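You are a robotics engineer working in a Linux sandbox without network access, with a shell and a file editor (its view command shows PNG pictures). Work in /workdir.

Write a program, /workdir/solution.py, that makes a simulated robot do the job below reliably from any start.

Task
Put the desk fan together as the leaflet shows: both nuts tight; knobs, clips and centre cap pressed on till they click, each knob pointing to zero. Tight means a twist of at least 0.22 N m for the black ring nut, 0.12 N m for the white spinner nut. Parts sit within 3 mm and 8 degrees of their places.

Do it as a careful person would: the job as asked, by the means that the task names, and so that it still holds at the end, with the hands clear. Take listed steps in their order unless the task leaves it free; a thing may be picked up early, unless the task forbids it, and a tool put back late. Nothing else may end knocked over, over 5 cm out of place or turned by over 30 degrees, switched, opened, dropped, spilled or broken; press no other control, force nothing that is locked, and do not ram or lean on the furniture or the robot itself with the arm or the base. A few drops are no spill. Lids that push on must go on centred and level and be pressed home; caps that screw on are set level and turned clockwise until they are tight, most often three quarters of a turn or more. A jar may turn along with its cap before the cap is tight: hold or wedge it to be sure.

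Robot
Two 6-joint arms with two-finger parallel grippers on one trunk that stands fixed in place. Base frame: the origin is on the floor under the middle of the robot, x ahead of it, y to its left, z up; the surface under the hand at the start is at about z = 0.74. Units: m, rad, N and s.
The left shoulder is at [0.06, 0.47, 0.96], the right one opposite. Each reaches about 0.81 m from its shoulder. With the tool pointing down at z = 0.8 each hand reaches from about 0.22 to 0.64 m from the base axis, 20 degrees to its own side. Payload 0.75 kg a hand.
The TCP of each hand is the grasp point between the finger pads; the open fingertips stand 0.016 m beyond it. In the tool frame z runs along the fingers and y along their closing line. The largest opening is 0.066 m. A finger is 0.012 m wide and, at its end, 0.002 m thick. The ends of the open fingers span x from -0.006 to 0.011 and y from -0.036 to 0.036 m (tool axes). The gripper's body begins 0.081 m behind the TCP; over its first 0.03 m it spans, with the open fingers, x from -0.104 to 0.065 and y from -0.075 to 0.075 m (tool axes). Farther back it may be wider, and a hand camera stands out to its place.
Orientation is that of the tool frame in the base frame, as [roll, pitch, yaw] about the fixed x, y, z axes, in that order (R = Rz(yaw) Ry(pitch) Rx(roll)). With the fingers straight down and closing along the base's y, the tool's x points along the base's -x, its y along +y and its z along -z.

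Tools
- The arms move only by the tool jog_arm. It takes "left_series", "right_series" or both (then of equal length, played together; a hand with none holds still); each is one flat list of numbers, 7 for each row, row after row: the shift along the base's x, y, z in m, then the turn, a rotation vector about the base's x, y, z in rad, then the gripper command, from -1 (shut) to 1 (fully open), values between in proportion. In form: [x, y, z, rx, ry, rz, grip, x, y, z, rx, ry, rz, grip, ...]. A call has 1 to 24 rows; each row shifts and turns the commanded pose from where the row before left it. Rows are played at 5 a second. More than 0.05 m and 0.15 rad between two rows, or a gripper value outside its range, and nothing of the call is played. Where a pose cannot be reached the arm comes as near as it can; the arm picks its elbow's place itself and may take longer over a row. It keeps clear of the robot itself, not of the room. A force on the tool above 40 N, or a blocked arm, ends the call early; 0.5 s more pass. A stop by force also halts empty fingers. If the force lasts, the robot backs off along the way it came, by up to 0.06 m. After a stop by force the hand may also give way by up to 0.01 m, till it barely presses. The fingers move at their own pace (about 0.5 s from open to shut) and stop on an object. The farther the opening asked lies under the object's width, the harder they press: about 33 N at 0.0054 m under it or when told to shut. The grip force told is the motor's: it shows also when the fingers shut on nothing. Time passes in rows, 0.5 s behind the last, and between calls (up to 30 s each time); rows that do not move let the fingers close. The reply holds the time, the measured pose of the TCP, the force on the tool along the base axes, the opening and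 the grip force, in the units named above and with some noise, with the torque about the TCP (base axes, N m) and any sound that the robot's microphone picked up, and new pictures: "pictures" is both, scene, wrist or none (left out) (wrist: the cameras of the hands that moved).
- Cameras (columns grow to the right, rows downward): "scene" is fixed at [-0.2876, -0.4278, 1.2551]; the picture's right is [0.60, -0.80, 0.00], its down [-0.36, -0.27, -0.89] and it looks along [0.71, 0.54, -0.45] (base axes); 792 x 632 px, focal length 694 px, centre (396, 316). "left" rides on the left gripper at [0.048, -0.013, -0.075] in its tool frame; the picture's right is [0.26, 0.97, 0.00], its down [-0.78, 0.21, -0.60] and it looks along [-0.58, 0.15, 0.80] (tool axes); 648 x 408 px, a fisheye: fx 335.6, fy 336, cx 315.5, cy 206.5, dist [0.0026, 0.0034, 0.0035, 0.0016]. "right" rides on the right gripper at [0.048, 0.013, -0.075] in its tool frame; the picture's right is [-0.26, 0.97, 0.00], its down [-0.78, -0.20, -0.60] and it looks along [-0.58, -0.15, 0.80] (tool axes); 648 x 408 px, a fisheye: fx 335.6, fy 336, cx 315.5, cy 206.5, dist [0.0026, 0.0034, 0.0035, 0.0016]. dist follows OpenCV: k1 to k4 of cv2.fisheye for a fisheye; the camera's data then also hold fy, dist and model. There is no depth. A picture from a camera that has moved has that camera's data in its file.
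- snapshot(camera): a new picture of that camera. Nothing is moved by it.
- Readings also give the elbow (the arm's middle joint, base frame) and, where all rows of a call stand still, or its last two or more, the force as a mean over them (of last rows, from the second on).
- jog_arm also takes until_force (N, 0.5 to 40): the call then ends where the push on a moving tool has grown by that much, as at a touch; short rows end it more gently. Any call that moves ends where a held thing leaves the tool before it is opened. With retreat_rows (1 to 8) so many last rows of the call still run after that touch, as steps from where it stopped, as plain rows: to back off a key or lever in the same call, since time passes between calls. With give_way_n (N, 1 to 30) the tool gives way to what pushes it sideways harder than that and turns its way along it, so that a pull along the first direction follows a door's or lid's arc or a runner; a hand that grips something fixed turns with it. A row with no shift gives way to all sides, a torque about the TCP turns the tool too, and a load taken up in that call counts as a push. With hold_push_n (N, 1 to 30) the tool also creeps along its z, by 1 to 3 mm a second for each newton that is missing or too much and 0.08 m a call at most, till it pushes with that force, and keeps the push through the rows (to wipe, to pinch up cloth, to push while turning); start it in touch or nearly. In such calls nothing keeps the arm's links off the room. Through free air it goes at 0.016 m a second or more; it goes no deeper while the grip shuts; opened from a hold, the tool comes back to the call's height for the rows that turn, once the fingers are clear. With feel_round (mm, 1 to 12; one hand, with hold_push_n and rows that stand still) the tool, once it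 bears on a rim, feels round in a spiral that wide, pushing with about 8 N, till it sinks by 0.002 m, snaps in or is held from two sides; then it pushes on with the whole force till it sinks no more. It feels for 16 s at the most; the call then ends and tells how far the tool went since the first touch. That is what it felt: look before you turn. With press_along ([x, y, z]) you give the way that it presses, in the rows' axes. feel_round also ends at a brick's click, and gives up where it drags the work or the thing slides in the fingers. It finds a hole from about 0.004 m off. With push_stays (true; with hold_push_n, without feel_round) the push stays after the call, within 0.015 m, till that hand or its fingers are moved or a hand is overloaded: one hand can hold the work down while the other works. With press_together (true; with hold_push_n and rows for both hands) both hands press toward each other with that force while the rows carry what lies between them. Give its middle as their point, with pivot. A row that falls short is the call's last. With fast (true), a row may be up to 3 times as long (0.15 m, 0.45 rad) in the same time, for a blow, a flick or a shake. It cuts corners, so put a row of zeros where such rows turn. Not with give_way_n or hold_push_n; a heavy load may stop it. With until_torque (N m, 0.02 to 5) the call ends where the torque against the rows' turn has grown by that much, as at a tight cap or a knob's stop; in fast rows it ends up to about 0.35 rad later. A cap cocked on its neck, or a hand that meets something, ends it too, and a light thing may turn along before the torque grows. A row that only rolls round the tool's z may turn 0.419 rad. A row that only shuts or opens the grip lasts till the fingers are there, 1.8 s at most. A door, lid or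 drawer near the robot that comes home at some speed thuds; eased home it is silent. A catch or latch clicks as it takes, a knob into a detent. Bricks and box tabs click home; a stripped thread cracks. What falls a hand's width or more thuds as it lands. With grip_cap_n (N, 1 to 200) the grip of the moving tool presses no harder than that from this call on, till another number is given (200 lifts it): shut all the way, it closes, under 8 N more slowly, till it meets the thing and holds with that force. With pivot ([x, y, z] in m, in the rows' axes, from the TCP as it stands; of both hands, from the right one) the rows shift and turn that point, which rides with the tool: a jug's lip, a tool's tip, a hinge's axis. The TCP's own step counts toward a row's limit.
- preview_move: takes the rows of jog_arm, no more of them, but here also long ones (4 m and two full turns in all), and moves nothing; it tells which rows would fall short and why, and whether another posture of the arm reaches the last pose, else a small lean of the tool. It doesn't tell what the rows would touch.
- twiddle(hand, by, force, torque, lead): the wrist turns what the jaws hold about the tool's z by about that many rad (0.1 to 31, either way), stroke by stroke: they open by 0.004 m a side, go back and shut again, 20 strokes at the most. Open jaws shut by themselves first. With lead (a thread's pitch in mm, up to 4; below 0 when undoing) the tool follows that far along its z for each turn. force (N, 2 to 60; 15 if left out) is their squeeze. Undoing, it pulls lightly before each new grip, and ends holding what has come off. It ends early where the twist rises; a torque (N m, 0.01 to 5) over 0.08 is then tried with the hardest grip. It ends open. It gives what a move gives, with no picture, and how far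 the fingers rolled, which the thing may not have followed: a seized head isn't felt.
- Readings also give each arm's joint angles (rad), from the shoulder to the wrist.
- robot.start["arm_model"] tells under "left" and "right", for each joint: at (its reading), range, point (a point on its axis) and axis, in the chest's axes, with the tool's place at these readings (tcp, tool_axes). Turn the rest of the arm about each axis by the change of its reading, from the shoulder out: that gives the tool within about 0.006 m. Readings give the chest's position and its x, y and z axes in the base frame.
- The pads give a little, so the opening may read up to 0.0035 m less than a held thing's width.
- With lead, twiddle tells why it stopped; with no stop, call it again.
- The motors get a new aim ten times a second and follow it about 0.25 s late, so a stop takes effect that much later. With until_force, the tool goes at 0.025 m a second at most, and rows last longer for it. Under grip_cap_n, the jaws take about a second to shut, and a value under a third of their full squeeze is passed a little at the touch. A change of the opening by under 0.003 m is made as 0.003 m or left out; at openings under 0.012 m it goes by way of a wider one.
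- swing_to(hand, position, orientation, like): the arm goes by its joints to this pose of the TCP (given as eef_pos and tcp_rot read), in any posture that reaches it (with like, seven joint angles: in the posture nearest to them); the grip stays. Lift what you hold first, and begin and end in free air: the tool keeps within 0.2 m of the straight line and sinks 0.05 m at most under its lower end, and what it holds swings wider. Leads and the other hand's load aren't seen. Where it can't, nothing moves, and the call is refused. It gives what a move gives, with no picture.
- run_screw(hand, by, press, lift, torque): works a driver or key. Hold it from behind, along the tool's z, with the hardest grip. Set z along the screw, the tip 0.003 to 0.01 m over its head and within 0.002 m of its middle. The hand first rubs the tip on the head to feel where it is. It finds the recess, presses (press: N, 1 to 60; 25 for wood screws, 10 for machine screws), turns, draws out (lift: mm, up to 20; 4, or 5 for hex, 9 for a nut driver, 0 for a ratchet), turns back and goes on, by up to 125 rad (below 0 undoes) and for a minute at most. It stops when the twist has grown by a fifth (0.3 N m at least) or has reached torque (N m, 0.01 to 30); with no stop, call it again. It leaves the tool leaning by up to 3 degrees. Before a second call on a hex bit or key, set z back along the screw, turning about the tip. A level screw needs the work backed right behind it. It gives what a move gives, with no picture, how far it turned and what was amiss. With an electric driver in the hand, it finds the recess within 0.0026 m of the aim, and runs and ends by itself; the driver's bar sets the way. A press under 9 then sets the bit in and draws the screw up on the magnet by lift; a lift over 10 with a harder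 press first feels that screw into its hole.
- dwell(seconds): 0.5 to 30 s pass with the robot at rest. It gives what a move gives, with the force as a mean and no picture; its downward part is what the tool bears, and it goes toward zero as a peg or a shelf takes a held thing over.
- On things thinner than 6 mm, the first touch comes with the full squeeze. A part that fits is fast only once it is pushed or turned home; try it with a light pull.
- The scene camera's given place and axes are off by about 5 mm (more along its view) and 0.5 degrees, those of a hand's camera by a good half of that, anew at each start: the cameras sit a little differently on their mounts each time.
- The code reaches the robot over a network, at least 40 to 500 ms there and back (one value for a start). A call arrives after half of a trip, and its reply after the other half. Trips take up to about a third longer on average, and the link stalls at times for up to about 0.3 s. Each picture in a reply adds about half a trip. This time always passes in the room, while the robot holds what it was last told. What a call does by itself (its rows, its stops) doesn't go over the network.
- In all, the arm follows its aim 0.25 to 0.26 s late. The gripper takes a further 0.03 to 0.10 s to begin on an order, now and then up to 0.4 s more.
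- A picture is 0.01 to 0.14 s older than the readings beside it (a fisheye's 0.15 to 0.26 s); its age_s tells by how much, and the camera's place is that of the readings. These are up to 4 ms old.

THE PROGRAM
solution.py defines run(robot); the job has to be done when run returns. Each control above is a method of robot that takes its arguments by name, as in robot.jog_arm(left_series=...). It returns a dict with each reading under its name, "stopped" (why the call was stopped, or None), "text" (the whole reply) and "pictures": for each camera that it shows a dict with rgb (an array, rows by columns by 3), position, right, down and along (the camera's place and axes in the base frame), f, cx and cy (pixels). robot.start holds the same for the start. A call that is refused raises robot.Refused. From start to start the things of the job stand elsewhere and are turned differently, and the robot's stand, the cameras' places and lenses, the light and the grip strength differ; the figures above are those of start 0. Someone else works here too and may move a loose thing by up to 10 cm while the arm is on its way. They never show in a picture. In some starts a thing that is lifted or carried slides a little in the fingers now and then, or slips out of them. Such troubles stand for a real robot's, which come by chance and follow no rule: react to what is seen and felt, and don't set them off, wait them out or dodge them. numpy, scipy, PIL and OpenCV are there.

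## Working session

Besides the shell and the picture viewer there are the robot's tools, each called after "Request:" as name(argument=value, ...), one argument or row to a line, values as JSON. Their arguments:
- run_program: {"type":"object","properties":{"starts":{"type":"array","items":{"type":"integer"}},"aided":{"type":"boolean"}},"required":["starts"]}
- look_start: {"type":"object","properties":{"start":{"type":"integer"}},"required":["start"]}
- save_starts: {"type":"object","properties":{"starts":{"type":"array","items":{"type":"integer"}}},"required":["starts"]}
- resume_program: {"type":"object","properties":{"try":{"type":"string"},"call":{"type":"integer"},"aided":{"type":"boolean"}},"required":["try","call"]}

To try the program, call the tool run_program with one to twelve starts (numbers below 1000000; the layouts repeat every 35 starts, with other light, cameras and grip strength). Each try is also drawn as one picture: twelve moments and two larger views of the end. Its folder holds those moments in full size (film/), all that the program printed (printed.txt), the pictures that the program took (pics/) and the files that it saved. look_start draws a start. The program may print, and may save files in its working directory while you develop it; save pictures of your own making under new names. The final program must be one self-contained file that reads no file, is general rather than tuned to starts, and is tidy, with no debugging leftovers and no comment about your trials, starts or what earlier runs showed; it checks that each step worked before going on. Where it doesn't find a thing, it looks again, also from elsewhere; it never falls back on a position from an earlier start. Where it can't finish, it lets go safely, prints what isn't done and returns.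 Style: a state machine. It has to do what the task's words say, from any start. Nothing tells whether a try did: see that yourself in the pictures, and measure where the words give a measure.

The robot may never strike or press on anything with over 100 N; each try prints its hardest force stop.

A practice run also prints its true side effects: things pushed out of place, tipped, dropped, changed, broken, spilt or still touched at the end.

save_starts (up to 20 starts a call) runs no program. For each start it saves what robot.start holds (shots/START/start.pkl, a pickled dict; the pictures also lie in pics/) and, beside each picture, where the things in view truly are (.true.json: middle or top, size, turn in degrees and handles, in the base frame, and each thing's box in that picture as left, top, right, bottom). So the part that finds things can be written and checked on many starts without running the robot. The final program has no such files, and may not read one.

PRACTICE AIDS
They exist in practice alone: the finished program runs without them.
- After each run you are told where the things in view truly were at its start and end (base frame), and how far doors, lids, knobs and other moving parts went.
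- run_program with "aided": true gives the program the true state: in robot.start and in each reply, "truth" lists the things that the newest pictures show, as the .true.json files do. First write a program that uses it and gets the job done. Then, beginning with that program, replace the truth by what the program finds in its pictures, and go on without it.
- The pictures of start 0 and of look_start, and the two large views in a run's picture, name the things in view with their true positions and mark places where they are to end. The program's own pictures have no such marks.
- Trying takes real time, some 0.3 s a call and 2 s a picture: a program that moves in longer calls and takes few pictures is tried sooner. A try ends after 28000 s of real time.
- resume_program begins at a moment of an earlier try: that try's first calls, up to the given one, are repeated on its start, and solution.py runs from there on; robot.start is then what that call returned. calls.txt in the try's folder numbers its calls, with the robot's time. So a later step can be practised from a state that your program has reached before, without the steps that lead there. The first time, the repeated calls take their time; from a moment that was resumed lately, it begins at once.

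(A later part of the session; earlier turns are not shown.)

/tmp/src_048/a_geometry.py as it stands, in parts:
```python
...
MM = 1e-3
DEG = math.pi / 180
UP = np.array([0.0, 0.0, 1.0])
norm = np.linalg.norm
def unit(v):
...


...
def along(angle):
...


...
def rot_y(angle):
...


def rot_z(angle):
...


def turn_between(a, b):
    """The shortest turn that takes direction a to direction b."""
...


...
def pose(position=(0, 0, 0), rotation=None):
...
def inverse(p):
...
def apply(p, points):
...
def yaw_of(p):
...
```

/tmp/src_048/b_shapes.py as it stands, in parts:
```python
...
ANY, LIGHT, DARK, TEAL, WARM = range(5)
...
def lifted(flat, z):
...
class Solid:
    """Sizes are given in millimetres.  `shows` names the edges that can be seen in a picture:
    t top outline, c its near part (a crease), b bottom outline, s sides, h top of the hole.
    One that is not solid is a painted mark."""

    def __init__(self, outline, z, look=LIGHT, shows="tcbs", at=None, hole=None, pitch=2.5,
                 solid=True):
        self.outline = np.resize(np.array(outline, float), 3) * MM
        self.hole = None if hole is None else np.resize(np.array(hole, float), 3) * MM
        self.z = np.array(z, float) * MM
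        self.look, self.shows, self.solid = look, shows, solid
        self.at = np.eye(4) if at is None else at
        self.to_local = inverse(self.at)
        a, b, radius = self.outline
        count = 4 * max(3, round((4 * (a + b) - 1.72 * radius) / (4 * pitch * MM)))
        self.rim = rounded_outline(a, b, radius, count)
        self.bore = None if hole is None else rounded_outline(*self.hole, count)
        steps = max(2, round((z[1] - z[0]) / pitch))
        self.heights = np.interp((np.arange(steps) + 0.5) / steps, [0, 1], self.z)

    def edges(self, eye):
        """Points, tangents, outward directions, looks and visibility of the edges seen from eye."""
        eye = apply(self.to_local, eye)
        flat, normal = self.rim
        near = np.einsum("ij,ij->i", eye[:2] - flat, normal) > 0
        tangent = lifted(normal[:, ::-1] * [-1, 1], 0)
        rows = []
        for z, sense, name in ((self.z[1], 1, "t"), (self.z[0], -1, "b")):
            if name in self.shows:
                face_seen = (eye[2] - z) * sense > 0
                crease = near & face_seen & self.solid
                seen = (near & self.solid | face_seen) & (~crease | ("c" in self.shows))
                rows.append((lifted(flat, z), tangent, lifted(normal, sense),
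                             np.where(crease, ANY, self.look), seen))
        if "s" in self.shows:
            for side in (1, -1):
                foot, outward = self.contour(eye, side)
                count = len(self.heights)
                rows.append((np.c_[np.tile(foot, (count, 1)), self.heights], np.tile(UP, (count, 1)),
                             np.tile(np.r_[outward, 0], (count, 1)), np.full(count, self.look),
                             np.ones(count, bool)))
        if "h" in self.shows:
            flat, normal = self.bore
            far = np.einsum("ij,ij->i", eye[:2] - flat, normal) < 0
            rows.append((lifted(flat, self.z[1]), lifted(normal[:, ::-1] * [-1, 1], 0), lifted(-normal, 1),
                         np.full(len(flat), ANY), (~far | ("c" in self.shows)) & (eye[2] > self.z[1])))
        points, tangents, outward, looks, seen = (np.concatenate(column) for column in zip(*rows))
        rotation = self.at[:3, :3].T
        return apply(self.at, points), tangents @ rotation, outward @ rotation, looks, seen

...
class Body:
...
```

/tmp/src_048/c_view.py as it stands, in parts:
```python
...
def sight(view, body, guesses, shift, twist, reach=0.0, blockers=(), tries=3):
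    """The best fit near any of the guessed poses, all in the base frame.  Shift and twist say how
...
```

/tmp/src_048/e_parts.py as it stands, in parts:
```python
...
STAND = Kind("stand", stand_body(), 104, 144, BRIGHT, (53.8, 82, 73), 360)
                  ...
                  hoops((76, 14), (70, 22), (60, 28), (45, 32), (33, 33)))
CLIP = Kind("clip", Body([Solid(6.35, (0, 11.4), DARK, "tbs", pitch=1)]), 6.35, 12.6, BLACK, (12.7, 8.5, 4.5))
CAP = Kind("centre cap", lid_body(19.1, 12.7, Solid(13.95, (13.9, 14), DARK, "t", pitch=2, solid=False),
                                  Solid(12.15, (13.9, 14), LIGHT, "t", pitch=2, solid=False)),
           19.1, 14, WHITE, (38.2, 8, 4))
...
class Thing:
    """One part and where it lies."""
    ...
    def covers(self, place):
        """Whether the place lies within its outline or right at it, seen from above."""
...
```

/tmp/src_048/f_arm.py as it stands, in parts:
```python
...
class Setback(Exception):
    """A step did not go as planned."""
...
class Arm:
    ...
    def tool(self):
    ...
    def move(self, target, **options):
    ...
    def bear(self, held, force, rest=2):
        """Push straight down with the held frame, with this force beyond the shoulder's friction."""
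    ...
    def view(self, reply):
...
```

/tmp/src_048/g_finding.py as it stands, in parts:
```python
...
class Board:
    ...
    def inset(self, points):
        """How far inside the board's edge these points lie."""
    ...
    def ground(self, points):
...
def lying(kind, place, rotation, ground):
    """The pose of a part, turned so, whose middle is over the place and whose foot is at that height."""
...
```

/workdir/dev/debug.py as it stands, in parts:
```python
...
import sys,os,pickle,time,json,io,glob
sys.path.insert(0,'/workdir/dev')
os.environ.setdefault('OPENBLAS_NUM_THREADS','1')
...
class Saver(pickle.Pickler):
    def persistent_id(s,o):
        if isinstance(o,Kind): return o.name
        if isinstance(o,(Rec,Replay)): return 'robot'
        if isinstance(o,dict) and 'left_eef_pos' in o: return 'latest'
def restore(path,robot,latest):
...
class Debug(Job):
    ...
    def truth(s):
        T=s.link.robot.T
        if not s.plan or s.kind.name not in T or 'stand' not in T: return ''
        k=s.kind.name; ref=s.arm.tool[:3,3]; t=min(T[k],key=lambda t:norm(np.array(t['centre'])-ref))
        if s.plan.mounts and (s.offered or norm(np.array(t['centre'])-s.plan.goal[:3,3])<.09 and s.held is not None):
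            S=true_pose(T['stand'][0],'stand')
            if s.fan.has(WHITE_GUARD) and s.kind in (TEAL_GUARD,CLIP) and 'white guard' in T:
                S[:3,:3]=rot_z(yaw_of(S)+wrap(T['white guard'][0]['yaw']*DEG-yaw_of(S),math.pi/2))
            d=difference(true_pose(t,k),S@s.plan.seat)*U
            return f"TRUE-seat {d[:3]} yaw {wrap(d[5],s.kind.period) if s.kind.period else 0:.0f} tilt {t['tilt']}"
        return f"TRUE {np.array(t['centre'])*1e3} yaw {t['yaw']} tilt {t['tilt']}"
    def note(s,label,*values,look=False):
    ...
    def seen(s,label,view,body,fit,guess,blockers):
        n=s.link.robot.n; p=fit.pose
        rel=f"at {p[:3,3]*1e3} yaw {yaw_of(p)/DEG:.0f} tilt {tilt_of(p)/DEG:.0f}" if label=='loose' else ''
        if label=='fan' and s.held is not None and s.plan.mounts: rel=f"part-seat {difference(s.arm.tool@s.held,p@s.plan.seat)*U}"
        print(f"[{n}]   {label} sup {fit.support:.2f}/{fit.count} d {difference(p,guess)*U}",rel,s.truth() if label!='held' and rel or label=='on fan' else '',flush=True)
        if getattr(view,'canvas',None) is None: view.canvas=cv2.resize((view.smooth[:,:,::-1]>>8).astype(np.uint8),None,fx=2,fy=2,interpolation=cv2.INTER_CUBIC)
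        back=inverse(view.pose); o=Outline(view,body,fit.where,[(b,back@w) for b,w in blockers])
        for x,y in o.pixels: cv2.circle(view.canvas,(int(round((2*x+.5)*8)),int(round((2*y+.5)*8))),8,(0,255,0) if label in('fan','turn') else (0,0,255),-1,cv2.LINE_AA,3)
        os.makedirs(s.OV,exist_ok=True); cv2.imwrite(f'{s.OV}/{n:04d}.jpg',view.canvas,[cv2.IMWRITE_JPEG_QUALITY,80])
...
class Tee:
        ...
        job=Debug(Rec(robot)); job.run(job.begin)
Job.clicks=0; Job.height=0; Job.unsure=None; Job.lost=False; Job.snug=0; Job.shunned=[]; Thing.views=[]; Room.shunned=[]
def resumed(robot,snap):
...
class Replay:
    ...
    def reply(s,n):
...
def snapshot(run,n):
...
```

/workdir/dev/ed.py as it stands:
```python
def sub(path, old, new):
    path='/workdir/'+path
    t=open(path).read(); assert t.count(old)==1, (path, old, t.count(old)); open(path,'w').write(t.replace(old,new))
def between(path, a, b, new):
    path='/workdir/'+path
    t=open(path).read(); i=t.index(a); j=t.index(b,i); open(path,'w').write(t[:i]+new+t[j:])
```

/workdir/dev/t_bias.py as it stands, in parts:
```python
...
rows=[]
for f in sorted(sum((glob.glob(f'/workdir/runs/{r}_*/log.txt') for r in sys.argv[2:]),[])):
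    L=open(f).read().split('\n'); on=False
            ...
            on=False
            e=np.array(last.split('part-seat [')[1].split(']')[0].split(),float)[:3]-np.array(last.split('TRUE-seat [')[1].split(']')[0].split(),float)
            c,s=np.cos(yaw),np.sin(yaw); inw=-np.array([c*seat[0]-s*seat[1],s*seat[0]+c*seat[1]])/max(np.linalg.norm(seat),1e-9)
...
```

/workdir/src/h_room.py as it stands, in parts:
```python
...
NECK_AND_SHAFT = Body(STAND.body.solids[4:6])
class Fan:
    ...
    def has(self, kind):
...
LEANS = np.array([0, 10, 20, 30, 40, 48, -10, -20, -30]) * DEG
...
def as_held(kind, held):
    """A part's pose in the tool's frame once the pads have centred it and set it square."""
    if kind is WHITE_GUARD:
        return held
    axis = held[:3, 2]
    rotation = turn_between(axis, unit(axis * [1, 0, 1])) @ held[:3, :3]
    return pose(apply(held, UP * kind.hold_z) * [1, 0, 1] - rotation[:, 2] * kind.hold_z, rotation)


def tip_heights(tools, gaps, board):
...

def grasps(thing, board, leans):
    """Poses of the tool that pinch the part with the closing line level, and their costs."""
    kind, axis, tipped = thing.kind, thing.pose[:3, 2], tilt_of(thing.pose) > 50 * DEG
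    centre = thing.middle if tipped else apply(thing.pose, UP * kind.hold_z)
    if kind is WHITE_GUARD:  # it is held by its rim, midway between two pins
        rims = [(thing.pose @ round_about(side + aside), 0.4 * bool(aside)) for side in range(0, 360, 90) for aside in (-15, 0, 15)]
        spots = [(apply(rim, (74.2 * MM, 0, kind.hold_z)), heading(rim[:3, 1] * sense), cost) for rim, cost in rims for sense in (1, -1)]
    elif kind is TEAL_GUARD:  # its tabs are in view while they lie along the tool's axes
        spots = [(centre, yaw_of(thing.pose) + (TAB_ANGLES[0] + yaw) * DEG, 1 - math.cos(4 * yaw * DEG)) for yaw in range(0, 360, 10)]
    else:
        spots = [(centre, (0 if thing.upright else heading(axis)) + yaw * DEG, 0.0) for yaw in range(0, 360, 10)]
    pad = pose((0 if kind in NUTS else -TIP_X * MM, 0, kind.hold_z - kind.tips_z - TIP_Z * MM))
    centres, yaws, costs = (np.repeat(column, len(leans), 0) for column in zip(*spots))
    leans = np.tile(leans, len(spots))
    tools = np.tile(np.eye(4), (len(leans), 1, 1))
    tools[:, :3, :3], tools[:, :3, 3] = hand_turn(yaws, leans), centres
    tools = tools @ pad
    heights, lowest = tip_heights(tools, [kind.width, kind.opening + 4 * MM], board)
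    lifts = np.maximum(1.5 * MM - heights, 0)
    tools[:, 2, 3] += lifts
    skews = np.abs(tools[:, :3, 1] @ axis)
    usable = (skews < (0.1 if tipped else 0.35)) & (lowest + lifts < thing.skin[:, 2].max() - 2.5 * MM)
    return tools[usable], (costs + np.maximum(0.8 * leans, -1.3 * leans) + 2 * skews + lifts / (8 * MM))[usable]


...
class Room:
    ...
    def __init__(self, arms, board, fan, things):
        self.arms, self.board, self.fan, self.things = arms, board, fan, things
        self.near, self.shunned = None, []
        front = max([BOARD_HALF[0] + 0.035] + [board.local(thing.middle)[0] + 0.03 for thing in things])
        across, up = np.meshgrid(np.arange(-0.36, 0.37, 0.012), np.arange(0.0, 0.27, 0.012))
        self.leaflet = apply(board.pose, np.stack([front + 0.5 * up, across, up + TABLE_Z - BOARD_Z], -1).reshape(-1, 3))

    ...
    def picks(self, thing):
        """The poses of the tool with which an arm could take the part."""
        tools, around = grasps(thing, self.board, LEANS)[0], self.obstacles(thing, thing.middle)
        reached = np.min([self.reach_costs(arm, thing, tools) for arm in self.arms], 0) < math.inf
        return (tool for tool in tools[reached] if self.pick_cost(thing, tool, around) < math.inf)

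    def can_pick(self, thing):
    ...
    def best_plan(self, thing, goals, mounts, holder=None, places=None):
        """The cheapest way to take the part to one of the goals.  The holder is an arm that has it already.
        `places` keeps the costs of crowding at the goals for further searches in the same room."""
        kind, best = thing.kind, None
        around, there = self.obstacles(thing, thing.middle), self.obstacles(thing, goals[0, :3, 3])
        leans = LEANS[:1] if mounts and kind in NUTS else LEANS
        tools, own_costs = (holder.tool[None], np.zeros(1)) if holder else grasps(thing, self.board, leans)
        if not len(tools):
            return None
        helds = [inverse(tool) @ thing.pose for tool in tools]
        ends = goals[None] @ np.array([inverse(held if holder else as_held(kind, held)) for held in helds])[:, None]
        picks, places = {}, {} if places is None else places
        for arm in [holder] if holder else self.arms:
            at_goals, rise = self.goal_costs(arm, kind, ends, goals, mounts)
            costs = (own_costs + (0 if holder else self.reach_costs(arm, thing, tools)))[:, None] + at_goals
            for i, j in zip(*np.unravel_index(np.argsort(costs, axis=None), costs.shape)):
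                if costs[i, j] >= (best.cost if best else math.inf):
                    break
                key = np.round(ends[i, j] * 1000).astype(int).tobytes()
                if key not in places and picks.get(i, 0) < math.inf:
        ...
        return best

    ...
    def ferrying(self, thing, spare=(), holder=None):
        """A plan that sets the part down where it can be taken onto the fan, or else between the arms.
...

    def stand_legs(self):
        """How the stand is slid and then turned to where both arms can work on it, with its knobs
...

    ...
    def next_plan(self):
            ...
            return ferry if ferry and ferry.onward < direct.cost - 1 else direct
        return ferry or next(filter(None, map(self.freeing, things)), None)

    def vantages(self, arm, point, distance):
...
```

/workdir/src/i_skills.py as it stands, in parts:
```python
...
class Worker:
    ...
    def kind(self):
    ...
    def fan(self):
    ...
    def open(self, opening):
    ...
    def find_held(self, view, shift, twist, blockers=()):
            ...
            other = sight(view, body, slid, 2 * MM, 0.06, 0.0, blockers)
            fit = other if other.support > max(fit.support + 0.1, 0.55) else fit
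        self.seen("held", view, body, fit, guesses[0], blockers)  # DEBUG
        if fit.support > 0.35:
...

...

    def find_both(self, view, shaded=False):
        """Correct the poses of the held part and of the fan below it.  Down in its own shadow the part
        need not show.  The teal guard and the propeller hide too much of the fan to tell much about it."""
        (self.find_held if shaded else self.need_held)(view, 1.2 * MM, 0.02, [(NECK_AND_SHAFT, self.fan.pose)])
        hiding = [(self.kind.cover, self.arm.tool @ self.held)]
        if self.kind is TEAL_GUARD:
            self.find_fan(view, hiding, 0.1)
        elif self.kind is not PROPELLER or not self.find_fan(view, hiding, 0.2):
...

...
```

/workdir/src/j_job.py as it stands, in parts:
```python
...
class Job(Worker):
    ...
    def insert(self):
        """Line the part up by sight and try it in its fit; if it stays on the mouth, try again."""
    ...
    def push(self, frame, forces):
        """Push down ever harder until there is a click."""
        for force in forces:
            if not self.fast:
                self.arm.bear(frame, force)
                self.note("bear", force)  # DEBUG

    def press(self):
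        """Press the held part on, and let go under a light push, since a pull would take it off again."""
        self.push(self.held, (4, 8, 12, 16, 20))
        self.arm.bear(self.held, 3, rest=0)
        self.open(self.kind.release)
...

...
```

View /workdir/view/c.jpg

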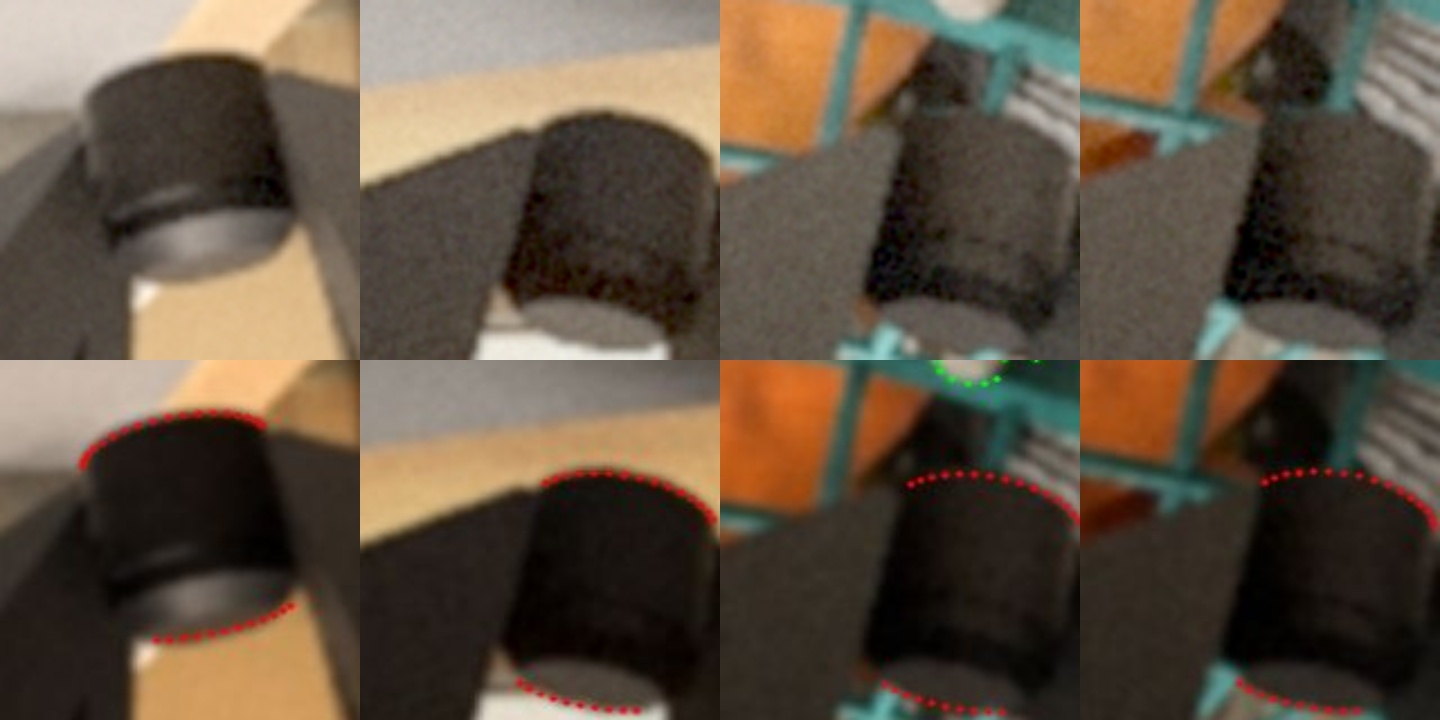

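```bash
cd /workdir; cat > /tmp/e2.py <<'EOF'
import sys; sys.path.insert(0,'/workdir/dev')
from ed import *
sub('src/b_shapes.py', '''    One that is not solid is a painted mark."""

    def __init__(self, outline, z, look=LIGHT, shows="tcbs", at=None, hole=None, pitch=2.5,
                 solid=True):''', '''    One that is not solid is a painted mark.  A chamfer rises above the top."""

    def __init__(self, outline, z, look=LIGHT, shows="tcbs", at=None, hole=None, pitch=2.5, solid=True, chamfer=0.0):''')
sub('src/b_shapes.py', '''        self.z = np.array(z, float) * MM
        self.look''', '''        self.z, self.chamfer = np.array(z, float) * MM, chamfer * MM
        self.look''')
sub('src/b_shapes.py', '''        near = np.einsum("ij,ij->i", eye[:2] - flat, normal) > 0
        tangent = lifted(normal[:, ::-1] * [-1, 1], 0)
''', '''        facing = np.einsum("ij,ij->i", eye[:2] - flat, normal)
        near, tangent = facing > 0, lifted(normal[:, ::-1] * [-1, 1], 0)
''')
sub('src/b_shapes.py', '''                rows.append((lifted(flat, z), tangent, lifted(normal, sense),
                             np.where(crease, ANY, self.look), seen))
''', '''                inset = self.chamfer * (sense > 0) * (facing + eye[2] - z < 0)
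                rows.append((lifted(flat, z) + inset[:, None] * lifted(-normal, 1), tangent, lifted(normal, sense),
                             np.where(crease, ANY, self.look), seen))
''')
sub('src/e_parts.py', 'Solid(6.35, (0, 11.4), DARK, "tbs", pitch=1)', 'Solid(6.35, (0, 11.4), DARK, "tbs", pitch=1, chamfer=1.2)')
EOF
python /tmp/e2.py; python dev/build.py lib; cat > dev/t_clip.py <<'EOF'
"""refit held clips at the look before each first probe with other models"""
import sys,re,glob,pickle,os; sys.path.insert(0,'/workdir/dev')
import debug; from debug import *
cases=[]
for f in sorted(sum((glob.glob(f'/workdir/runs/{r}_*/log.txt') for r in ('046','047','048')),[])):
    L=open(f).read().split('\n'); on=False; run=os.path.dirname(f)
    for l in L:
        if 'PLAN' in l:
            on='clip' in l and 'MOUNT' in l
            if on: lean=float(l.split('lean')[1].split()[0])
        if on and '== offer' in l: n0=int(l[1:l.index(']')])
        if on and 'part-seat' in l and 'TRUE-seat' in l: last=l
        if on and ' probed ' in l:
            on=False; n=int(last[1:last.index(']')])
            e=np.array(last.split('part-seat [')[1].split(']')[0].split(),float)[:3]-np.array(last.split('TRUE-seat [')[1].split(']')[0].split(),float)
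            try: job,state,r=debug.snapshot(run,n-1)
            except Exception as x: continue
            held=job.held; views=[]
            for k in (n0,n):
                d=r.reply(k); job.link.latest=next(r.R[j][3] for j in range(k,0,-1) if 'left_eef_pos' in r.R[j][3]); views.append((job.arm.view(d),job.arm.tool))
            inw=unit((job.fan.pose[:3,3]-(job.fan.pose@job.plan.seat)[:3,3])*[1,1,0])
            cases.append((lean,views,held,e,inw))
def chain(body,views,held):
    for (v,T),s,t in zip(views+views[1:],(2*MM,1.2*MM,1.2*MM),(.03,.02,.02)):
        fit=sight(v,body,[T@held],s,t); held=inverse(T)@fit.pose
    return fit
old=Body([Solid(6.35,(0,11.4),DARK,"tbs",pitch=1)])
base=[chain(old,v,h).pose[:3,3] for _,v,h,_,_ in cases]
for r_,z,c in ((6.35,11.4,0),(6.35,11.4,1.2),(6.3,11.2,1.3),(6.3,11.0,1.5),(6.25,11.4,1.2)):
    body=Body([Solid(r_,(0,z),DARK,"tbs",pitch=1,chamfer=c)]); A=[]
    for (lean,v,h,e,inw),b in zip(cases,base):
        fit=chain(body,v,h); e2=e+(fit.pose[:3,3]-b)*1e3; A.append((lean,e2@inw,e2[2],fit.support))
    A=np.array(A); print(r_,z,c,*[f"| {lo}: n={len(B)} in {B[:,1].mean():.1f}±{B[:,1].std():.1f} z {B[:,2].mean():.1f}±{B[:,2].std():.1f} s {B[:,3].mean():.2f}" for lo,hi in ((-40,5),(5,15),(15,35),(35,60)) for B in [A[(A[:,0]>lo)&(A[:,0]<hi)]]])
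EOF
python dev/t_clip.py
```

```text
6.35 11.4 0 | -40: n=21 in 0.5±1.1 z -0.3±1.1 s 0.81 | 5: n=27 in 0.7±0.5 z -0.9±0.6 s 0.76 | 15: n=23 in -0.4±1.0 z 1.0±1.0 s 0.76 | 35: n=5 in -1.3±1.1 z 1.8±0.4 s 0.61
6.35 11.4 1.2 | -40: n=21 in 0.5±1.1 z -0.3±1.1 s 0.81 | 5: n=27 in 0.7±0.5 z -0.9±0.6 s 0.76 | 15: n=23 in 0.7±1.2 z -0.0±0.9 s 0.80 | 35: n=5 in -0.0±1.3 z 0.9±0.7 s 0.63
6.3 11.2 1.3 | -40: n=21 in 0.1±1.1 z 0.5±1.1 s 0.81 | 5: n=27 in 0.0±0.5 z 0.0±0.6 s 0.76 | 15: n=23 in -0.1±1.0 z 0.7±0.8 s 0.80 | 35: n=5 in -0.1±1.0 z 1.1±0.3 s 0.61
6.3 11.0 1.5 | -40: n=21 in -0.1±1.1 z 1.0±1.1 s 0.81 | 5: n=27 in -0.3±0.6 z 0.6±0.7 s 0.77 | 15: n=23 in -0.5±0.9 z 1.1±0.8 s 0.80 | 35: n=5 in -0.3±1.0 z 1.2±0.4 s 0.61
6.25 11.4 1.2 | -40: n=21 in 0.0±1.1 z 0.5±1.0 s 0.81 | 5: n=27 in 0.1±0.5 z -0.2±0.6 s 0.76 | 15: n=23 in 0.1±1.0 z 0.4±0.8 s 0.80 | 35: n=5 in -0.0±0.9 z 1.0±0.3 s 0.61
```

```bash
cd /workdir; cat > /tmp/e3.py <<'EOF'
import sys; sys.path.insert(0,'/workdir/dev')
from ed import *
sub('src/e_parts.py', 'Solid(6.35, (0, 11.4), DARK, "tbs", pitch=1, chamfer=1.2)', 'Solid(6.25, (0, 11.4), DARK, "tbs", pitch=1, chamfer=1.2)')
sub('src/i_skills.py', '''            fit = other if other.support > max(fit.support + 0.1, 0.55) else fit
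''', '''            luck = max(0.1, 1.4 / math.sqrt(other.count + 1))
            fit = other if other.support > max(fit.support + luck, 0.55) else fit
''')
between('src/i_skills.py', '''    def find_both(self''', '''        hiding = [(self.kind.cover''', '''    def find_both(self, view, shaded=False):
        """Correct the poses of the held part and of the fan below it.  Down in its own shadow the part
        need not show, and a clip cannot be told from the shadow.  The teal guard and the propeller
        hide too much of the fan to tell much about it."""
        if not shaded or self.kind is not CLIP:
            (self.find_held if shaded else self.need_held)(view, 1.2 * MM, 0.02, [(NECK_AND_SHAFT, self.fan.pose)])
''')
sub('src/j_job.py', '''        """Push down ever harder until there is a click."""
        for force in forces:
            if not self.fast:
                self.arm.bear(frame, force)
                self.note("bear", force)  # DEBUG
''', '''        """Push down ever harder until there is a click."""
        start = self.arm.tool[:3, 3]
        for force in forces:
            self.arm.bear(frame, force)
            self.note("bear", force)  # DEBUG
            if self.fast:
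                break
            if norm(self.arm.tool[:3, 3] - start) > 8 * MM:
                raise Setback(f"the hand slides off the {self.kind.name}'s seat")
''')
sub('src/j_job.py', '''        self.push(self.held, (4, 8, 12, 16, 20))
''', '''        self.push(self.held, () if self.fast else (4, 8, 12, 16, 20))
''')
sub('src/h_room.py', '''    axis = held[:3, 2]
    rotation = turn_between(axis, unit(axis * [1, 0, 1])) @ held[:3, :3]
    return pose(apply(held, UP * kind.hold_z) * [1, 0, 1] - rotation[:, 2] * kind.hold_z, rotation)
''', '''    axis = held[:3, 2]
    square, pinched = ([0, 1, 0], kind.height / 2) if abs(axis[1]) > 0.7 else ([1, 0, 1], kind.hold_z)
    rotation = turn_between(axis, unit(axis * square)) @ held[:3, :3]
    return pose(apply(held, UP * pinched) * [1, 0, 1] - rotation[:, 2] * pinched, rotation)
''')
sub('src/h_room.py', '''def grasps(thing, board, leans):
    """Poses of the tool that pinch the part with the closing line level, and their costs."""
''', '''def grasps(thing, board, leans, askew=False):
    """Poses of the tool that pinch the part with the closing line level, and their costs.  The closing
    line is square to the part's axis unless it may be askew."""
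''')
sub('src/h_room.py', '''    usable = (skews < (0.1 if tipped else 0.35)) & (''', '''    usable = (askew | (skews < (0.1 if tipped else 0.35))) & (''')
sub('src/h_room.py', '''        self.near, self.shunned = None, []
''', '''        self.near, self.shunned, self.askew = None, [], False
''')
sub('src/h_room.py', '''grasps(thing, self.board, LEANS)[0]''', '''grasps(thing, self.board, LEANS, self.askew)[0]''')
sub('src/h_room.py', '''else grasps(thing, self.board, leans)''', '''else grasps(thing, self.board, leans, self.askew)''')
sub('src/h_room.py', '''    def stand_legs(self):''', '''    def fishing(self, thing):
        """A plan that fetches a clip from so near the fan that it cannot be pinched squarely.  It is as
        long as it is wide, so the pads turn it one way or the other."""
        room = copy.copy(self)
        room.askew = thing.kind is CLIP
        return room.ferrying(thing)

    def stand_legs(self):''')
sub('src/h_room.py', '''        return ferry or next(filter(None, map(self.freeing, things)), None)
''', '''        return ferry or next(filter(None, (way(thing) for way in (self.freeing, self.fishing) for thing in things)), None)
''')
EOF
python /tmp/e3.py; sed -i 's/Room.shunned=\[\]/Room.shunned=[]; Room.askew=False/' dev/debug.py; python dev/build.py lib; grep -n "def lying" -A10 src/*.py; cat > dev/t_fish.py <<'EOF'
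import sys,time; sys.path.insert(0,'/workdir/dev')
import debug; from debug import *
job,state,r=debug.snapshot('runs/048_start123',835)
room=job.room; room.fan.parts=room.fan.parts[:11]; cap=[t for t in room.things if t.kind is CAP]
c=room.fan.pose[:2,3]; print(c,yaw_of(room.fan.pose)/DEG); rng=np.random.default_rng(0)
for rad in (.085,.1,.115,.13,.15):
    row=''
    for a in range(0,360,20):
        spot=c+rad*along(a*DEG)[:2]; th=Thing(CLIP,lying(CLIP,spot,rot_z(rng.uniform(0,6.3))@rot_y(90*DEG),room.board.ground(spot)))
        room.things=cap+[th]
        if Thing(STAND,room.fan.pose).covers(spot): row+='S'; continue
        if room.can_pick(th): row+='o'; continue
        room.askew=True; row+='f' if room.can_pick(th) else '.'; room.askew=False
    print(rad,row)
EOF
python dev/t_fish.py
```

```text
src/g_finding.py:125:def lying(kind, place, rotation, ground):
src/g_finding.py-126-    """The pose of a part, turned so, whose middle is over the place and whose foot is at that height."""
src/g_finding.py-127-    where = pose([*place, 0] - rotation[:, 2] * kind.height / 2, rotation)
src/g_finding.py-128-    return raised(where, ground - apply(where, kind.skin)[:, 2].min())
src/g_finding.py-129-
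src/g_finding.py-130-
src/g_finding.py-131-def ways_to_lie(kind, place, board):
src/g_finding.py-132-    """Groups of poses in which such a part may rest at the place, each with how far it may tilt
src/g_finding.py-133-    from them and how likely it is."""
src/g_finding.py-134-    spins = [rot_z(yaw * DEG) for yaw in range(0, 1 if kind.small else kind.period, 15)]
src/g_finding.py-135-    inset = board.inset(place)
[ 0.4 -0. ] -86.85672808780134
0.085 ...fff..SSSS.fof..
0.1 ..foof..S..Sfffff.
0.115 .ffffff.....foooo.
0.13 .ffooff.....ffofff
0.15 .fffoff..oo.foooff
```

```bash
cd /workdir; ls runs/048_start119/snap | awk -F_ '$1>=205 && $1<=225' | tr '\n' ' '; sed -n 122,137p runs/048_start119/log.txt | cut -c1-200; cat > solution.py <<'EOF'
import sys; sys.path.insert(0,'/workdir/dev')
import debug, glob
def run(robot):
    sys.stdout=debug.Tee()
    job=debug.resumed(robot,glob.glob('/workdir/runs/048_start119/snap/0220_recover.pkl')[0]); job.unsure=job.plan
    old=job.choose
    def choose():
        return None if job.fan.has(debug.WHITE_GUARD) else old()
    job.choose=choose
    job.run(job.recover)
EOF
```

```text
0206_inspect.pkl 0207_choose.pkl 0208_rehearse.pkl 0209_approach.pkl 0211_take.pkl 0218_carry.pkl 0218_offer.pkl 0220_recover.pkl 0223_survey.pkl [207]   on fan sup 0.76/97 d [ 0.8  0.1 -0.2  1.1  1.2  0.2]  TRUE-seat [ 0.  -0.3 -0.5] yaw -1 tilt 0
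[207] == choose t=626 cpu=101
   PLAN white guard left at [475.9 304. ] lean -0 cost 0.0 MOUNT [0. 0.]
[208] == rehearse t=632 cpu=101
[209]   fan sup 0.75/575 d [-0.2 -2.2 -0.1 -0.1 -0.2  0.8]  
[209] == approach t=638 cpu=101
[210]   loose sup 0.91/341 d [-0.3  0.5  0.1 -0.3  0.1 -0.1] at [475.7 304.5 748.5] yaw 4 tilt 0 TRUE [479. 301. 772.] yaw -86.0 tilt 0
[211]   loose sup 0.86/346 d [ 0.2 -0.3  0.   0.3  0.1 -0.1] at [475.9 304.2 748.6] yaw 4 tilt 0 TRUE [479. 301. 772.] yaw -86.0 tilt 0
[211] == take t=648 cpu=104
[217]   shut [ 2.1 73.3 46.2] F=[ 2.4 -0.3 -0.4] gap=0.7 
[218]   held sup 0.82/280 d [-4.5  0.2 -0.4 -0.6 -0.3  3.4]  
[218] == offer t=663 cpu=104
[220] !! stopped in row 12 (left hand): the held thing left the tool; the commanded pose is now the measured one
Setback in step 'offer': stopped in row 12 (left hand): the held thing left the tool; the commanded pose is now the measured one
[220] == recover t=671 cpu=104
[223] == survey t=676 cpu=104
```

Request:
resume_program(
  try="runs/048_start119",
  call=220,
  aided=true,
)

```text
start 119: the program crashed; ended at 671 s after 0 calls; force stops 0; side effects: none; picture: runs/050_start119/film.png
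truly, at the start (base frame, m): desk fan stand middle [0.368, -0.05, 0.82], turned -99.0 degrees; small white guard middle [0.544, 0.172, 0.772], turned -90.0 degrees; hub spacer middle [0.442, 0.335, 0.752], turned 35.0 degrees; small orange propeller middle [0.336, 0.131, 0.758], turned 113.0 degrees; small teal guard middle [0.542, -0.238, 0.77], turned -90.0 degrees; black speed knob middle [0.634, 0.032, 0.756], turned -92.0 degrees; red timer knob middle [0.429, -0.242, 0.756], turned 57.0 degrees; black ring nut middle [0.628, 0.35, 0.753], turned -92.0 degrees; white spinner nut middle [0.408, 0.29, 0.755], turned 11.0 degrees; rim clip middle [0.505, 0.055, 0.754], turned 98.0 degrees; rim clip middle [0.446, -0.403, 0.754], turned -76.0 degrees; rim clip middle [0.407, -0.191, 0.754], turned -16.0 degrees; rim clip middle [0.597, -0.114, 0.754], turned 99.0 degrees; centre cap middle [0.331, -0.246, 0.755], turned 85.0 degrees; grey work board middle [0.463, -0.033, 0.744], turned -90.0 degrees
truly, at the end (base frame, m): desk fan stand middle [0.328, -0.02, 0.82], turned -85.0 degrees; small white guard middle [0.346, -0.023, 0.864], turned -177.0 degrees; hub spacer middle [0.425, 0.182, 0.752], turned 11.0 degrees; small orange propeller middle [0.336, 0.131, 0.758], turned 113.0 degrees; small teal guard middle [0.542, -0.238, 0.77], turned -90.0 degrees; black speed knob middle [0.282, 0.008, 0.777], turned -86.0 degrees; red timer knob middle [0.287, -0.056, 0.777], turned -86.0 degrees; black ring nut middle [0.628, 0.35, 0.753], turned -92.0 degrees; white spinner nut middle [0.329, 0.279, 0.755], turned -6.0 degrees; rim clip middle [0.505, 0.055, 0.754], turned 98.0 degrees; rim clip middle [0.446, -0.402, 0.754], turned -76.0 degrees; rim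 clip middle [0.407, -0.191, 0.754], turned -16.0 degrees; rim clip middle [0.597, -0.114, 0.754], turned 99.0 degrees; centre cap middle [0.331, -0.246, 0.755], turned 85.0 degrees; grey work board middle [0.463, -0.032, 0.744], turned -90.0 degrees
Traceback (most recent call last):
  File "solution.py", line 10, in run
    job.run(job.recover)
    ~~~~~~~^^^^^^^^^^^^^
  File "/workdir/dev/built.py", line 2078, in run
    self.enter(state)  # DEBUG
    ~~~~~~~~~~^^^^^^^
  File "/workdir/dev/debug.py", line 71, in enter
    os.makedirs('snap',exist_ok=True); Saver(open(f'snap/{n:04d}_{state.__name__}.pkl','wb')).dump((s,state.__name__,s.link.robot.T))
                                       ~~~~~~~~~~~~~~~~~~~~~~~~~~~~~~~~~~~~~~~~~~~~~~~~~~~~~~~~~~~^^^^^^^^^^^^^^^^^^^^^^^^^^^^^^^^^^^
AttributeError: Can't get local object 'run.<locals>.choose'
```

```bash
cd /workdir; python - <<'EOF'
import sys; sys.path.insert(0,'dev')
from ed import *
sub('dev/debug.py',"    OV='ov'\n","    OV='ov'; STOP=99\n    def choose(s): return None if len(s.fan.parts)>=s.STOP else Job.choose(s)\n")
EOF
cat > solution.py <<'EOF'
import sys; sys.path.insert(0,'/workdir/dev')
import debug, glob
def run(robot):
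    sys.stdout=debug.Tee()
    job=debug.resumed(robot,'/workdir/runs/048_start119/snap/0220_recover.pkl'); job.unsure=job.plan; job.STOP=3
    job.run(job.recover)
EOF
```

```text
(no output)
```

Request:
resume_program(
  try="runs/048_start119",
  call=220,
  aided=true,
)

```text
start 119: the program ran to its end; ended at 963 s after 82 calls; force stops 0; side effects: none; picture: runs/051_start119/film.png
truly, at the start (base frame, m): desk fan stand middle [0.368, -0.05, 0.82], turned -99.0 degrees; small white guard middle [0.544, 0.172, 0.772], turned -90.0 degrees; hub spacer middle [0.442, 0.335, 0.752], turned 35.0 degrees; small orange propeller middle [0.336, 0.131, 0.758], turned 113.0 degrees; small teal guard middle [0.542, -0.238, 0.77], turned -90.0 degrees; black speed knob middle [0.634, 0.032, 0.756], turned -92.0 degrees; red timer knob middle [0.429, -0.242, 0.756], turned 57.0 degrees; black ring nut middle [0.628, 0.35, 0.753], turned -92.0 degrees; white spinner nut middle [0.408, 0.29, 0.755], turned 11.0 degrees; rim clip middle [0.505, 0.055, 0.754], turned 98.0 degrees; rim clip middle [0.446, -0.403, 0.754], turned -76.0 degrees; rim clip middle [0.407, -0.191, 0.754], turned -16.0 degrees; rim clip middle [0.597, -0.114, 0.754], turned 99.0 degrees; centre cap middle [0.331, -0.246, 0.755], turned 85.0 degrees; grey work board middle [0.463, -0.033, 0.744], turned -90.0 degrees
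truly, at the end (base frame, m): desk fan stand middle [0.328, -0.02, 0.82], turned -85.0 degrees; small white guard middle [0.351, -0.018, 0.86], turned -86.0 degrees; hub spacer middle [0.425, 0.182, 0.752], turned 11.0 degrees; small orange propeller middle [0.336, 0.131, 0.758], turned 113.0 degrees; small teal guard middle [0.542, -0.238, 0.77], turned -90.0 degrees; black speed knob middle [0.282, 0.008, 0.777], turned -86.0 degrees; red timer knob middle [0.287, -0.056, 0.777], turned -86.0 degrees; black ring nut middle [0.628, 0.35, 0.753], turned -92.0 degrees; white spinner nut middle [0.329, 0.279, 0.755], turned -6.0 degrees; rim clip middle [0.505, 0.055, 0.754], turned 98.0 degrees; rim clip middle [0.446, -0.402, 0.754], turned -76.0 degrees; rim clip middle [0.407, -0.191, 0.754], turned -16.0 degrees; rim clip middle [0.597, -0.114, 0.754], turned 99.0 degrees; centre cap middle [0.331, -0.246, 0.755], turned 85.0 degrees; grey work board middle [0.463, -0.032, 0.744], turned -90.0 degrees
Setback in step 'put_down': stopped in row 15 (left hand): the held thing left the tool; the commanded pose is
Not done: ring nut, spacer, propeller, spinner nut, teal guard, clip, clip, clip, clip, centre cap
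```

```bash
cd /workdir; cut -c1-190 runs/051_start119/log.txt | grep -v "fan sup.*d \[.*\]  $" | head -70
```

```text
[220] == recover t=671 cpu=0
[223]   held sup 0.80/281 d [-0.  -0.  -0.4  0.3 -0.1  0.3]  
[223] == put_down t=675 cpu=1
[224] !! heard: thud | stopped in row 15 (left hand): the held thing left the tool; the commanded pose is now the measured one
Setback in step 'put_down': stopped in row 15 (left hand): the held thing left the tool; the commanded pose is now the measured one
[224] == recover t=680 cpu=1
[226] == survey t=683 cpu=1
[247]   gauge [49, 51] [ 1.  -0.  -0.1 -1.7  1.9  1.9] [ 0.2  0.3 -0.6  0.7 -0.1  6. ] F=[ 0.3 -0.8  2.9] gap=66.0 
   stand [348.7 -16.8] -85 things whi(470,305) tea(542,-235) pro(337,127) rin(625,354) cen(330,-244) spi(325,279) spa(423,185) cli(407,-188) cli(449,-400) cli(505,57) cli(597,-111) 13
[257] == choose t=837 cpu=47
   PLAN white guard left at [470.8 305.3] lean -0 cost 0.1 MOUNT [0. 0.]
[258] == rehearse t=859 cpu=47
[259] == approach t=865 cpu=47
[260]   loose sup 0.90/310 d [-0.3  0.7  0.3  0.3  0.  -0.2] at [470.5 306.  748.3] yaw 66 tilt 0 TRUE [475. 304. 772.] yaw -114.0 tilt 0
[261]   loose sup 0.86/351 d [ 0.1 -0.3  0.4 -0.1 -0.  -0.1] at [470.6 305.7 748.7] yaw 66 tilt 0 TRUE [475. 304. 772.] yaw -114.0 tilt 0
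[261] == take t=873 cpu=48
[266]   shut [ 3.5 74.2 45.7] F=[-0.1 -0.7 -0.3] gap=2.4 
[267]   held sup 0.85/260 d [-0.8 -3.2 -0.2 -0.1  0.2 -2.5]  
[267] == offer t=886 cpu=48
[269]   held sup 0.79/259 d [-0.  -0.1 -0.1 -0.  -0.   0.9]  
[269]   fan sup 0.76/408 d [-0.3 -0.3 -0.1 -0.   0.1 -0.1] part-seat [-0.9 -0.4 67.7  0.  -0.5  0.9] TRUE [349. -18. 928.] yaw -85.0 tilt 1
[271] == insert t=897 cpu=49
[274]   held sup 0.82/246 d [-0.1 -0.   0.   0.1  0.  -0.8]  
[274]   fan sup 0.68/414 d [ 0.6  0.2  0.7 -0.1 -0.5  0. ] part-seat [-0.9 -0.1 11.1  0.1  1.  -0.8] TRUE-seat [-0.9  0.1 11.7] yaw -1 tilt 0
[280]   aimed [-0.3 -0.   5.3 -2.8 14.7 -0.2] F=[  2.7 -10.1  -0.2] gap=2.4 TRUE-seat [-0.9  1.1 10.7] yaw -0 tilt 0
[281]   probed 1.7 F=[ 0.4 -1.4  4.7] gap=2.4 TRUE-seat [-0.9  0.1  4.7] yaw -0 tilt 2
[282]   held sup 0.76/219 d [ 1.4  0.7  3.1  0.5 -2.4  0.2]  
[282]   fan sup 0.68/375 d [-0.2 -0.3 -0.5 -0.1  0.3 -0. ] part-seat [-0.2  0.2  4.5  0.1 -1.9  0.1] TRUE-seat [-0.9  0.1  4.7] yaw -0 tilt 2
[283]   held sup 0.82/246 d [-1.  -0.3 -2.4 -0.1  1.9  0.6]  
[283]   fan sup 0.68/407 d [ 0.3 -0.1  0.3  0.  -0.1 -0. ] part-seat [-1.1 -0.6 15.  -0.3  0.1  0.6] TRUE-seat [-1.9  0.1 14.7] yaw -0 tilt 1
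[285]   held sup 0.82/243 d [-0.1 -0.1 -0.4 -0.   0.3  0.4]  
[285]   fan sup 0.70/407 d [ 0.1 -0.   0.7 -0.1 -0.2  0.1] part-seat [-1.   0.3  9.7  0.1  0.5  0.3] TRUE-seat [-1.9  1.1  9.7] yaw -1 tilt 0
[288]   aimed [ 0.  -0.1  5.3  2.1  7.5  3.5] F=[ 4.1 -6.5 -0.7] gap=2.4 TRUE-seat [-0.9  0.1 11.7] yaw -1 tilt 0
[289]   probed 3.1 F=[ 0.4 -1.4  4.3] gap=2.4 TRUE-seat [-0.9  0.1  4.7] yaw -1 tilt 1
[290]   held sup 0.79/223 d [ 0.5  0.5  1.2  0.2 -1.  -0.8]  
[290]   fan sup 0.66/382 d [-0.1  0.2 -0.9  0.1  0.3 -0.1] part-seat [ 0.  -0.3  4.5  0.1 -0.9 -0.6] TRUE-seat [-0.9  0.1  4.7] yaw -1 tilt 1
[291]   held sup 0.80/248 d [-0.4 -0.3 -0.8 -0.1  0.8 -0.7]  
[291]   fan sup 0.68/413 d [ 0.1 -0.1  0.1 -0.   0.1  0. ] part-seat [ 0.5 -1.2 17.1 -0.  -0.4 -1.2] TRUE-seat [ 0.1 -0.9 16.7] yaw -1 tilt 1
[296]   held sup 0.81/250 d [-0.2 -0.2 -0.7 -0.1  0.5  0.9]  
[296]   fan sup 0.67/404 d [-0.   0.2 -0.2  0.1 -0.2  0. ] part-seat [ 0.5 -0.9 13.3 -0.2  0.6  1.1] TRUE-seat [ 0.1  0.1 12.7] yaw -0 tilt 0
[297]   aimed [-0.2 -0.2  8.1  2.7 13.8  3.2] F=[ 1.9 -2.6 -0.7] gap=2.4 TRUE-seat [ 0.1  0.1 12.7] yaw -1 tilt 0
[298]   probed 1.5 F=[-1.   0.1  2.8] gap=2.4 TRUE-seat [0.1 0.1 0.7] yaw -1 tilt 0
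[299]   held sup 0.72/236 d [-0.1  0.1 -0.   0.   0.  -5.7]  
[299]   fan sup 0.70/367 d [-0.2 -0.1  0.  -0.   0.1  0.1] part-seat [ 0.7 -0.6  0.7  0.2  0.5 -5.8] TRUE-seat [1.1 0.1 0.7] yaw -1 tilt 0
[299]   seated 0.7 F=[-1.   0.1  2.8] gap=2.4 TRUE-seat [1.1 0.1 0.7] yaw -1 tilt 0
[301] == inspect t=961 cpu=56
[302]   on fan sup 0.80/277 d [ 0.7 -0.3  0.1  0.1  0.3 -0.8]  TRUE-seat [ 1.1  0.1 -0.3] yaw -1 tilt 0
[302] == choose t=963 cpu=57
Not done: ring nut, spacer, propeller, spinner nut, teal guard, clip, clip, clip, clip, centre cap
```

```bash
cd /workdir; cat > solution.py <<'EOF'
import sys; sys.path.insert(0,'/workdir/dev')
import debug, glob
def run(robot):
    sys.stdout=debug.Tee()
    job=debug.resumed(robot,'/workdir/runs/051_start119/snap/0271_insert.pkl'); job.STOP=3
    job.arm.move(debug.pose((0.004,-0.003,0.005))@job.arm.tool,rest=1); job.open(0.02); job.offered=False; job.lost=True
    job.run(job.recover)
EOF
tail -2 runs/051_start119/calls.txt
```

```text
301 960.8 s jog_arm
302 962.8 s jog_arm
```

Request:
resume_program(
  try="runs/051_start119",
  call=271,
  aided=true,
)

```text
start 119: the program ran to its end; ended at 1274 s after 122 calls; force stops 2, the hardest at 86 N; side effects: none; picture: runs/052_start119/film.png
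truly, at the start (base frame, m): desk fan stand middle [0.368, -0.05, 0.82], turned -99.0 degrees; small white guard middle [0.544, 0.172, 0.772], turned -90.0 degrees; hub spacer middle [0.442, 0.335, 0.752], turned 35.0 degrees; small orange propeller middle [0.336, 0.131, 0.758], turned 113.0 degrees; small teal guard middle [0.542, -0.238, 0.77], turned -90.0 degrees; black speed knob middle [0.634, 0.032, 0.756], turned -92.0 degrees; red timer knob middle [0.429, -0.242, 0.756], turned 57.0 degrees; black ring nut middle [0.628, 0.35, 0.753], turned -92.0 degrees; white spinner nut middle [0.408, 0.29, 0.755], turned 11.0 degrees; rim clip middle [0.505, 0.055, 0.754], turned 98.0 degrees; rim clip middle [0.446, -0.403, 0.754], turned -76.0 degrees; rim clip middle [0.407, -0.191, 0.754], turned -16.0 degrees; rim clip middle [0.597, -0.114, 0.754], turned 99.0 degrees; centre cap middle [0.331, -0.246, 0.755], turned 85.0 degrees; grey work board middle [0.463, -0.033, 0.744], turned -90.0 degrees
truly, at the end (base frame, m): desk fan stand middle [0.329, -0.019, 0.82], turned -86.0 degrees; small white guard middle [0.351, -0.017, 0.86], turned -86.0 degrees; hub spacer middle [0.425, 0.182, 0.752], turned 11.0 degrees; small orange propeller middle [0.336, 0.132, 0.758], turned 114.0 degrees; small teal guard middle [0.542, -0.238, 0.77], turned -90.0 degrees; black speed knob middle [0.283, 0.01, 0.777], turned -87.0 degrees; red timer knob middle [0.287, -0.054, 0.777], turned -87.0 degrees; black ring nut middle [0.628, 0.35, 0.753], turned -92.0 degrees; white spinner nut middle [0.329, 0.279, 0.755], turned -6.0 degrees; rim clip middle [0.505, 0.055, 0.754], turned 98.0 degrees; rim clip middle [0.446, -0.402, 0.754], turned -76.0 degrees; rim clip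 middle [0.407, -0.191, 0.754], turned -16.0 degrees; rim clip middle [0.597, -0.114, 0.754], turned 99.0 degrees; centre cap middle [0.331, -0.246, 0.755], turned 85.0 degrees; grey work board middle [0.463, -0.032, 0.744], turned -90.0 degrees
Not done: ring nut, spacer, propeller, spinner nut, teal guard, clip, clip, clip, clip, centre cap
```

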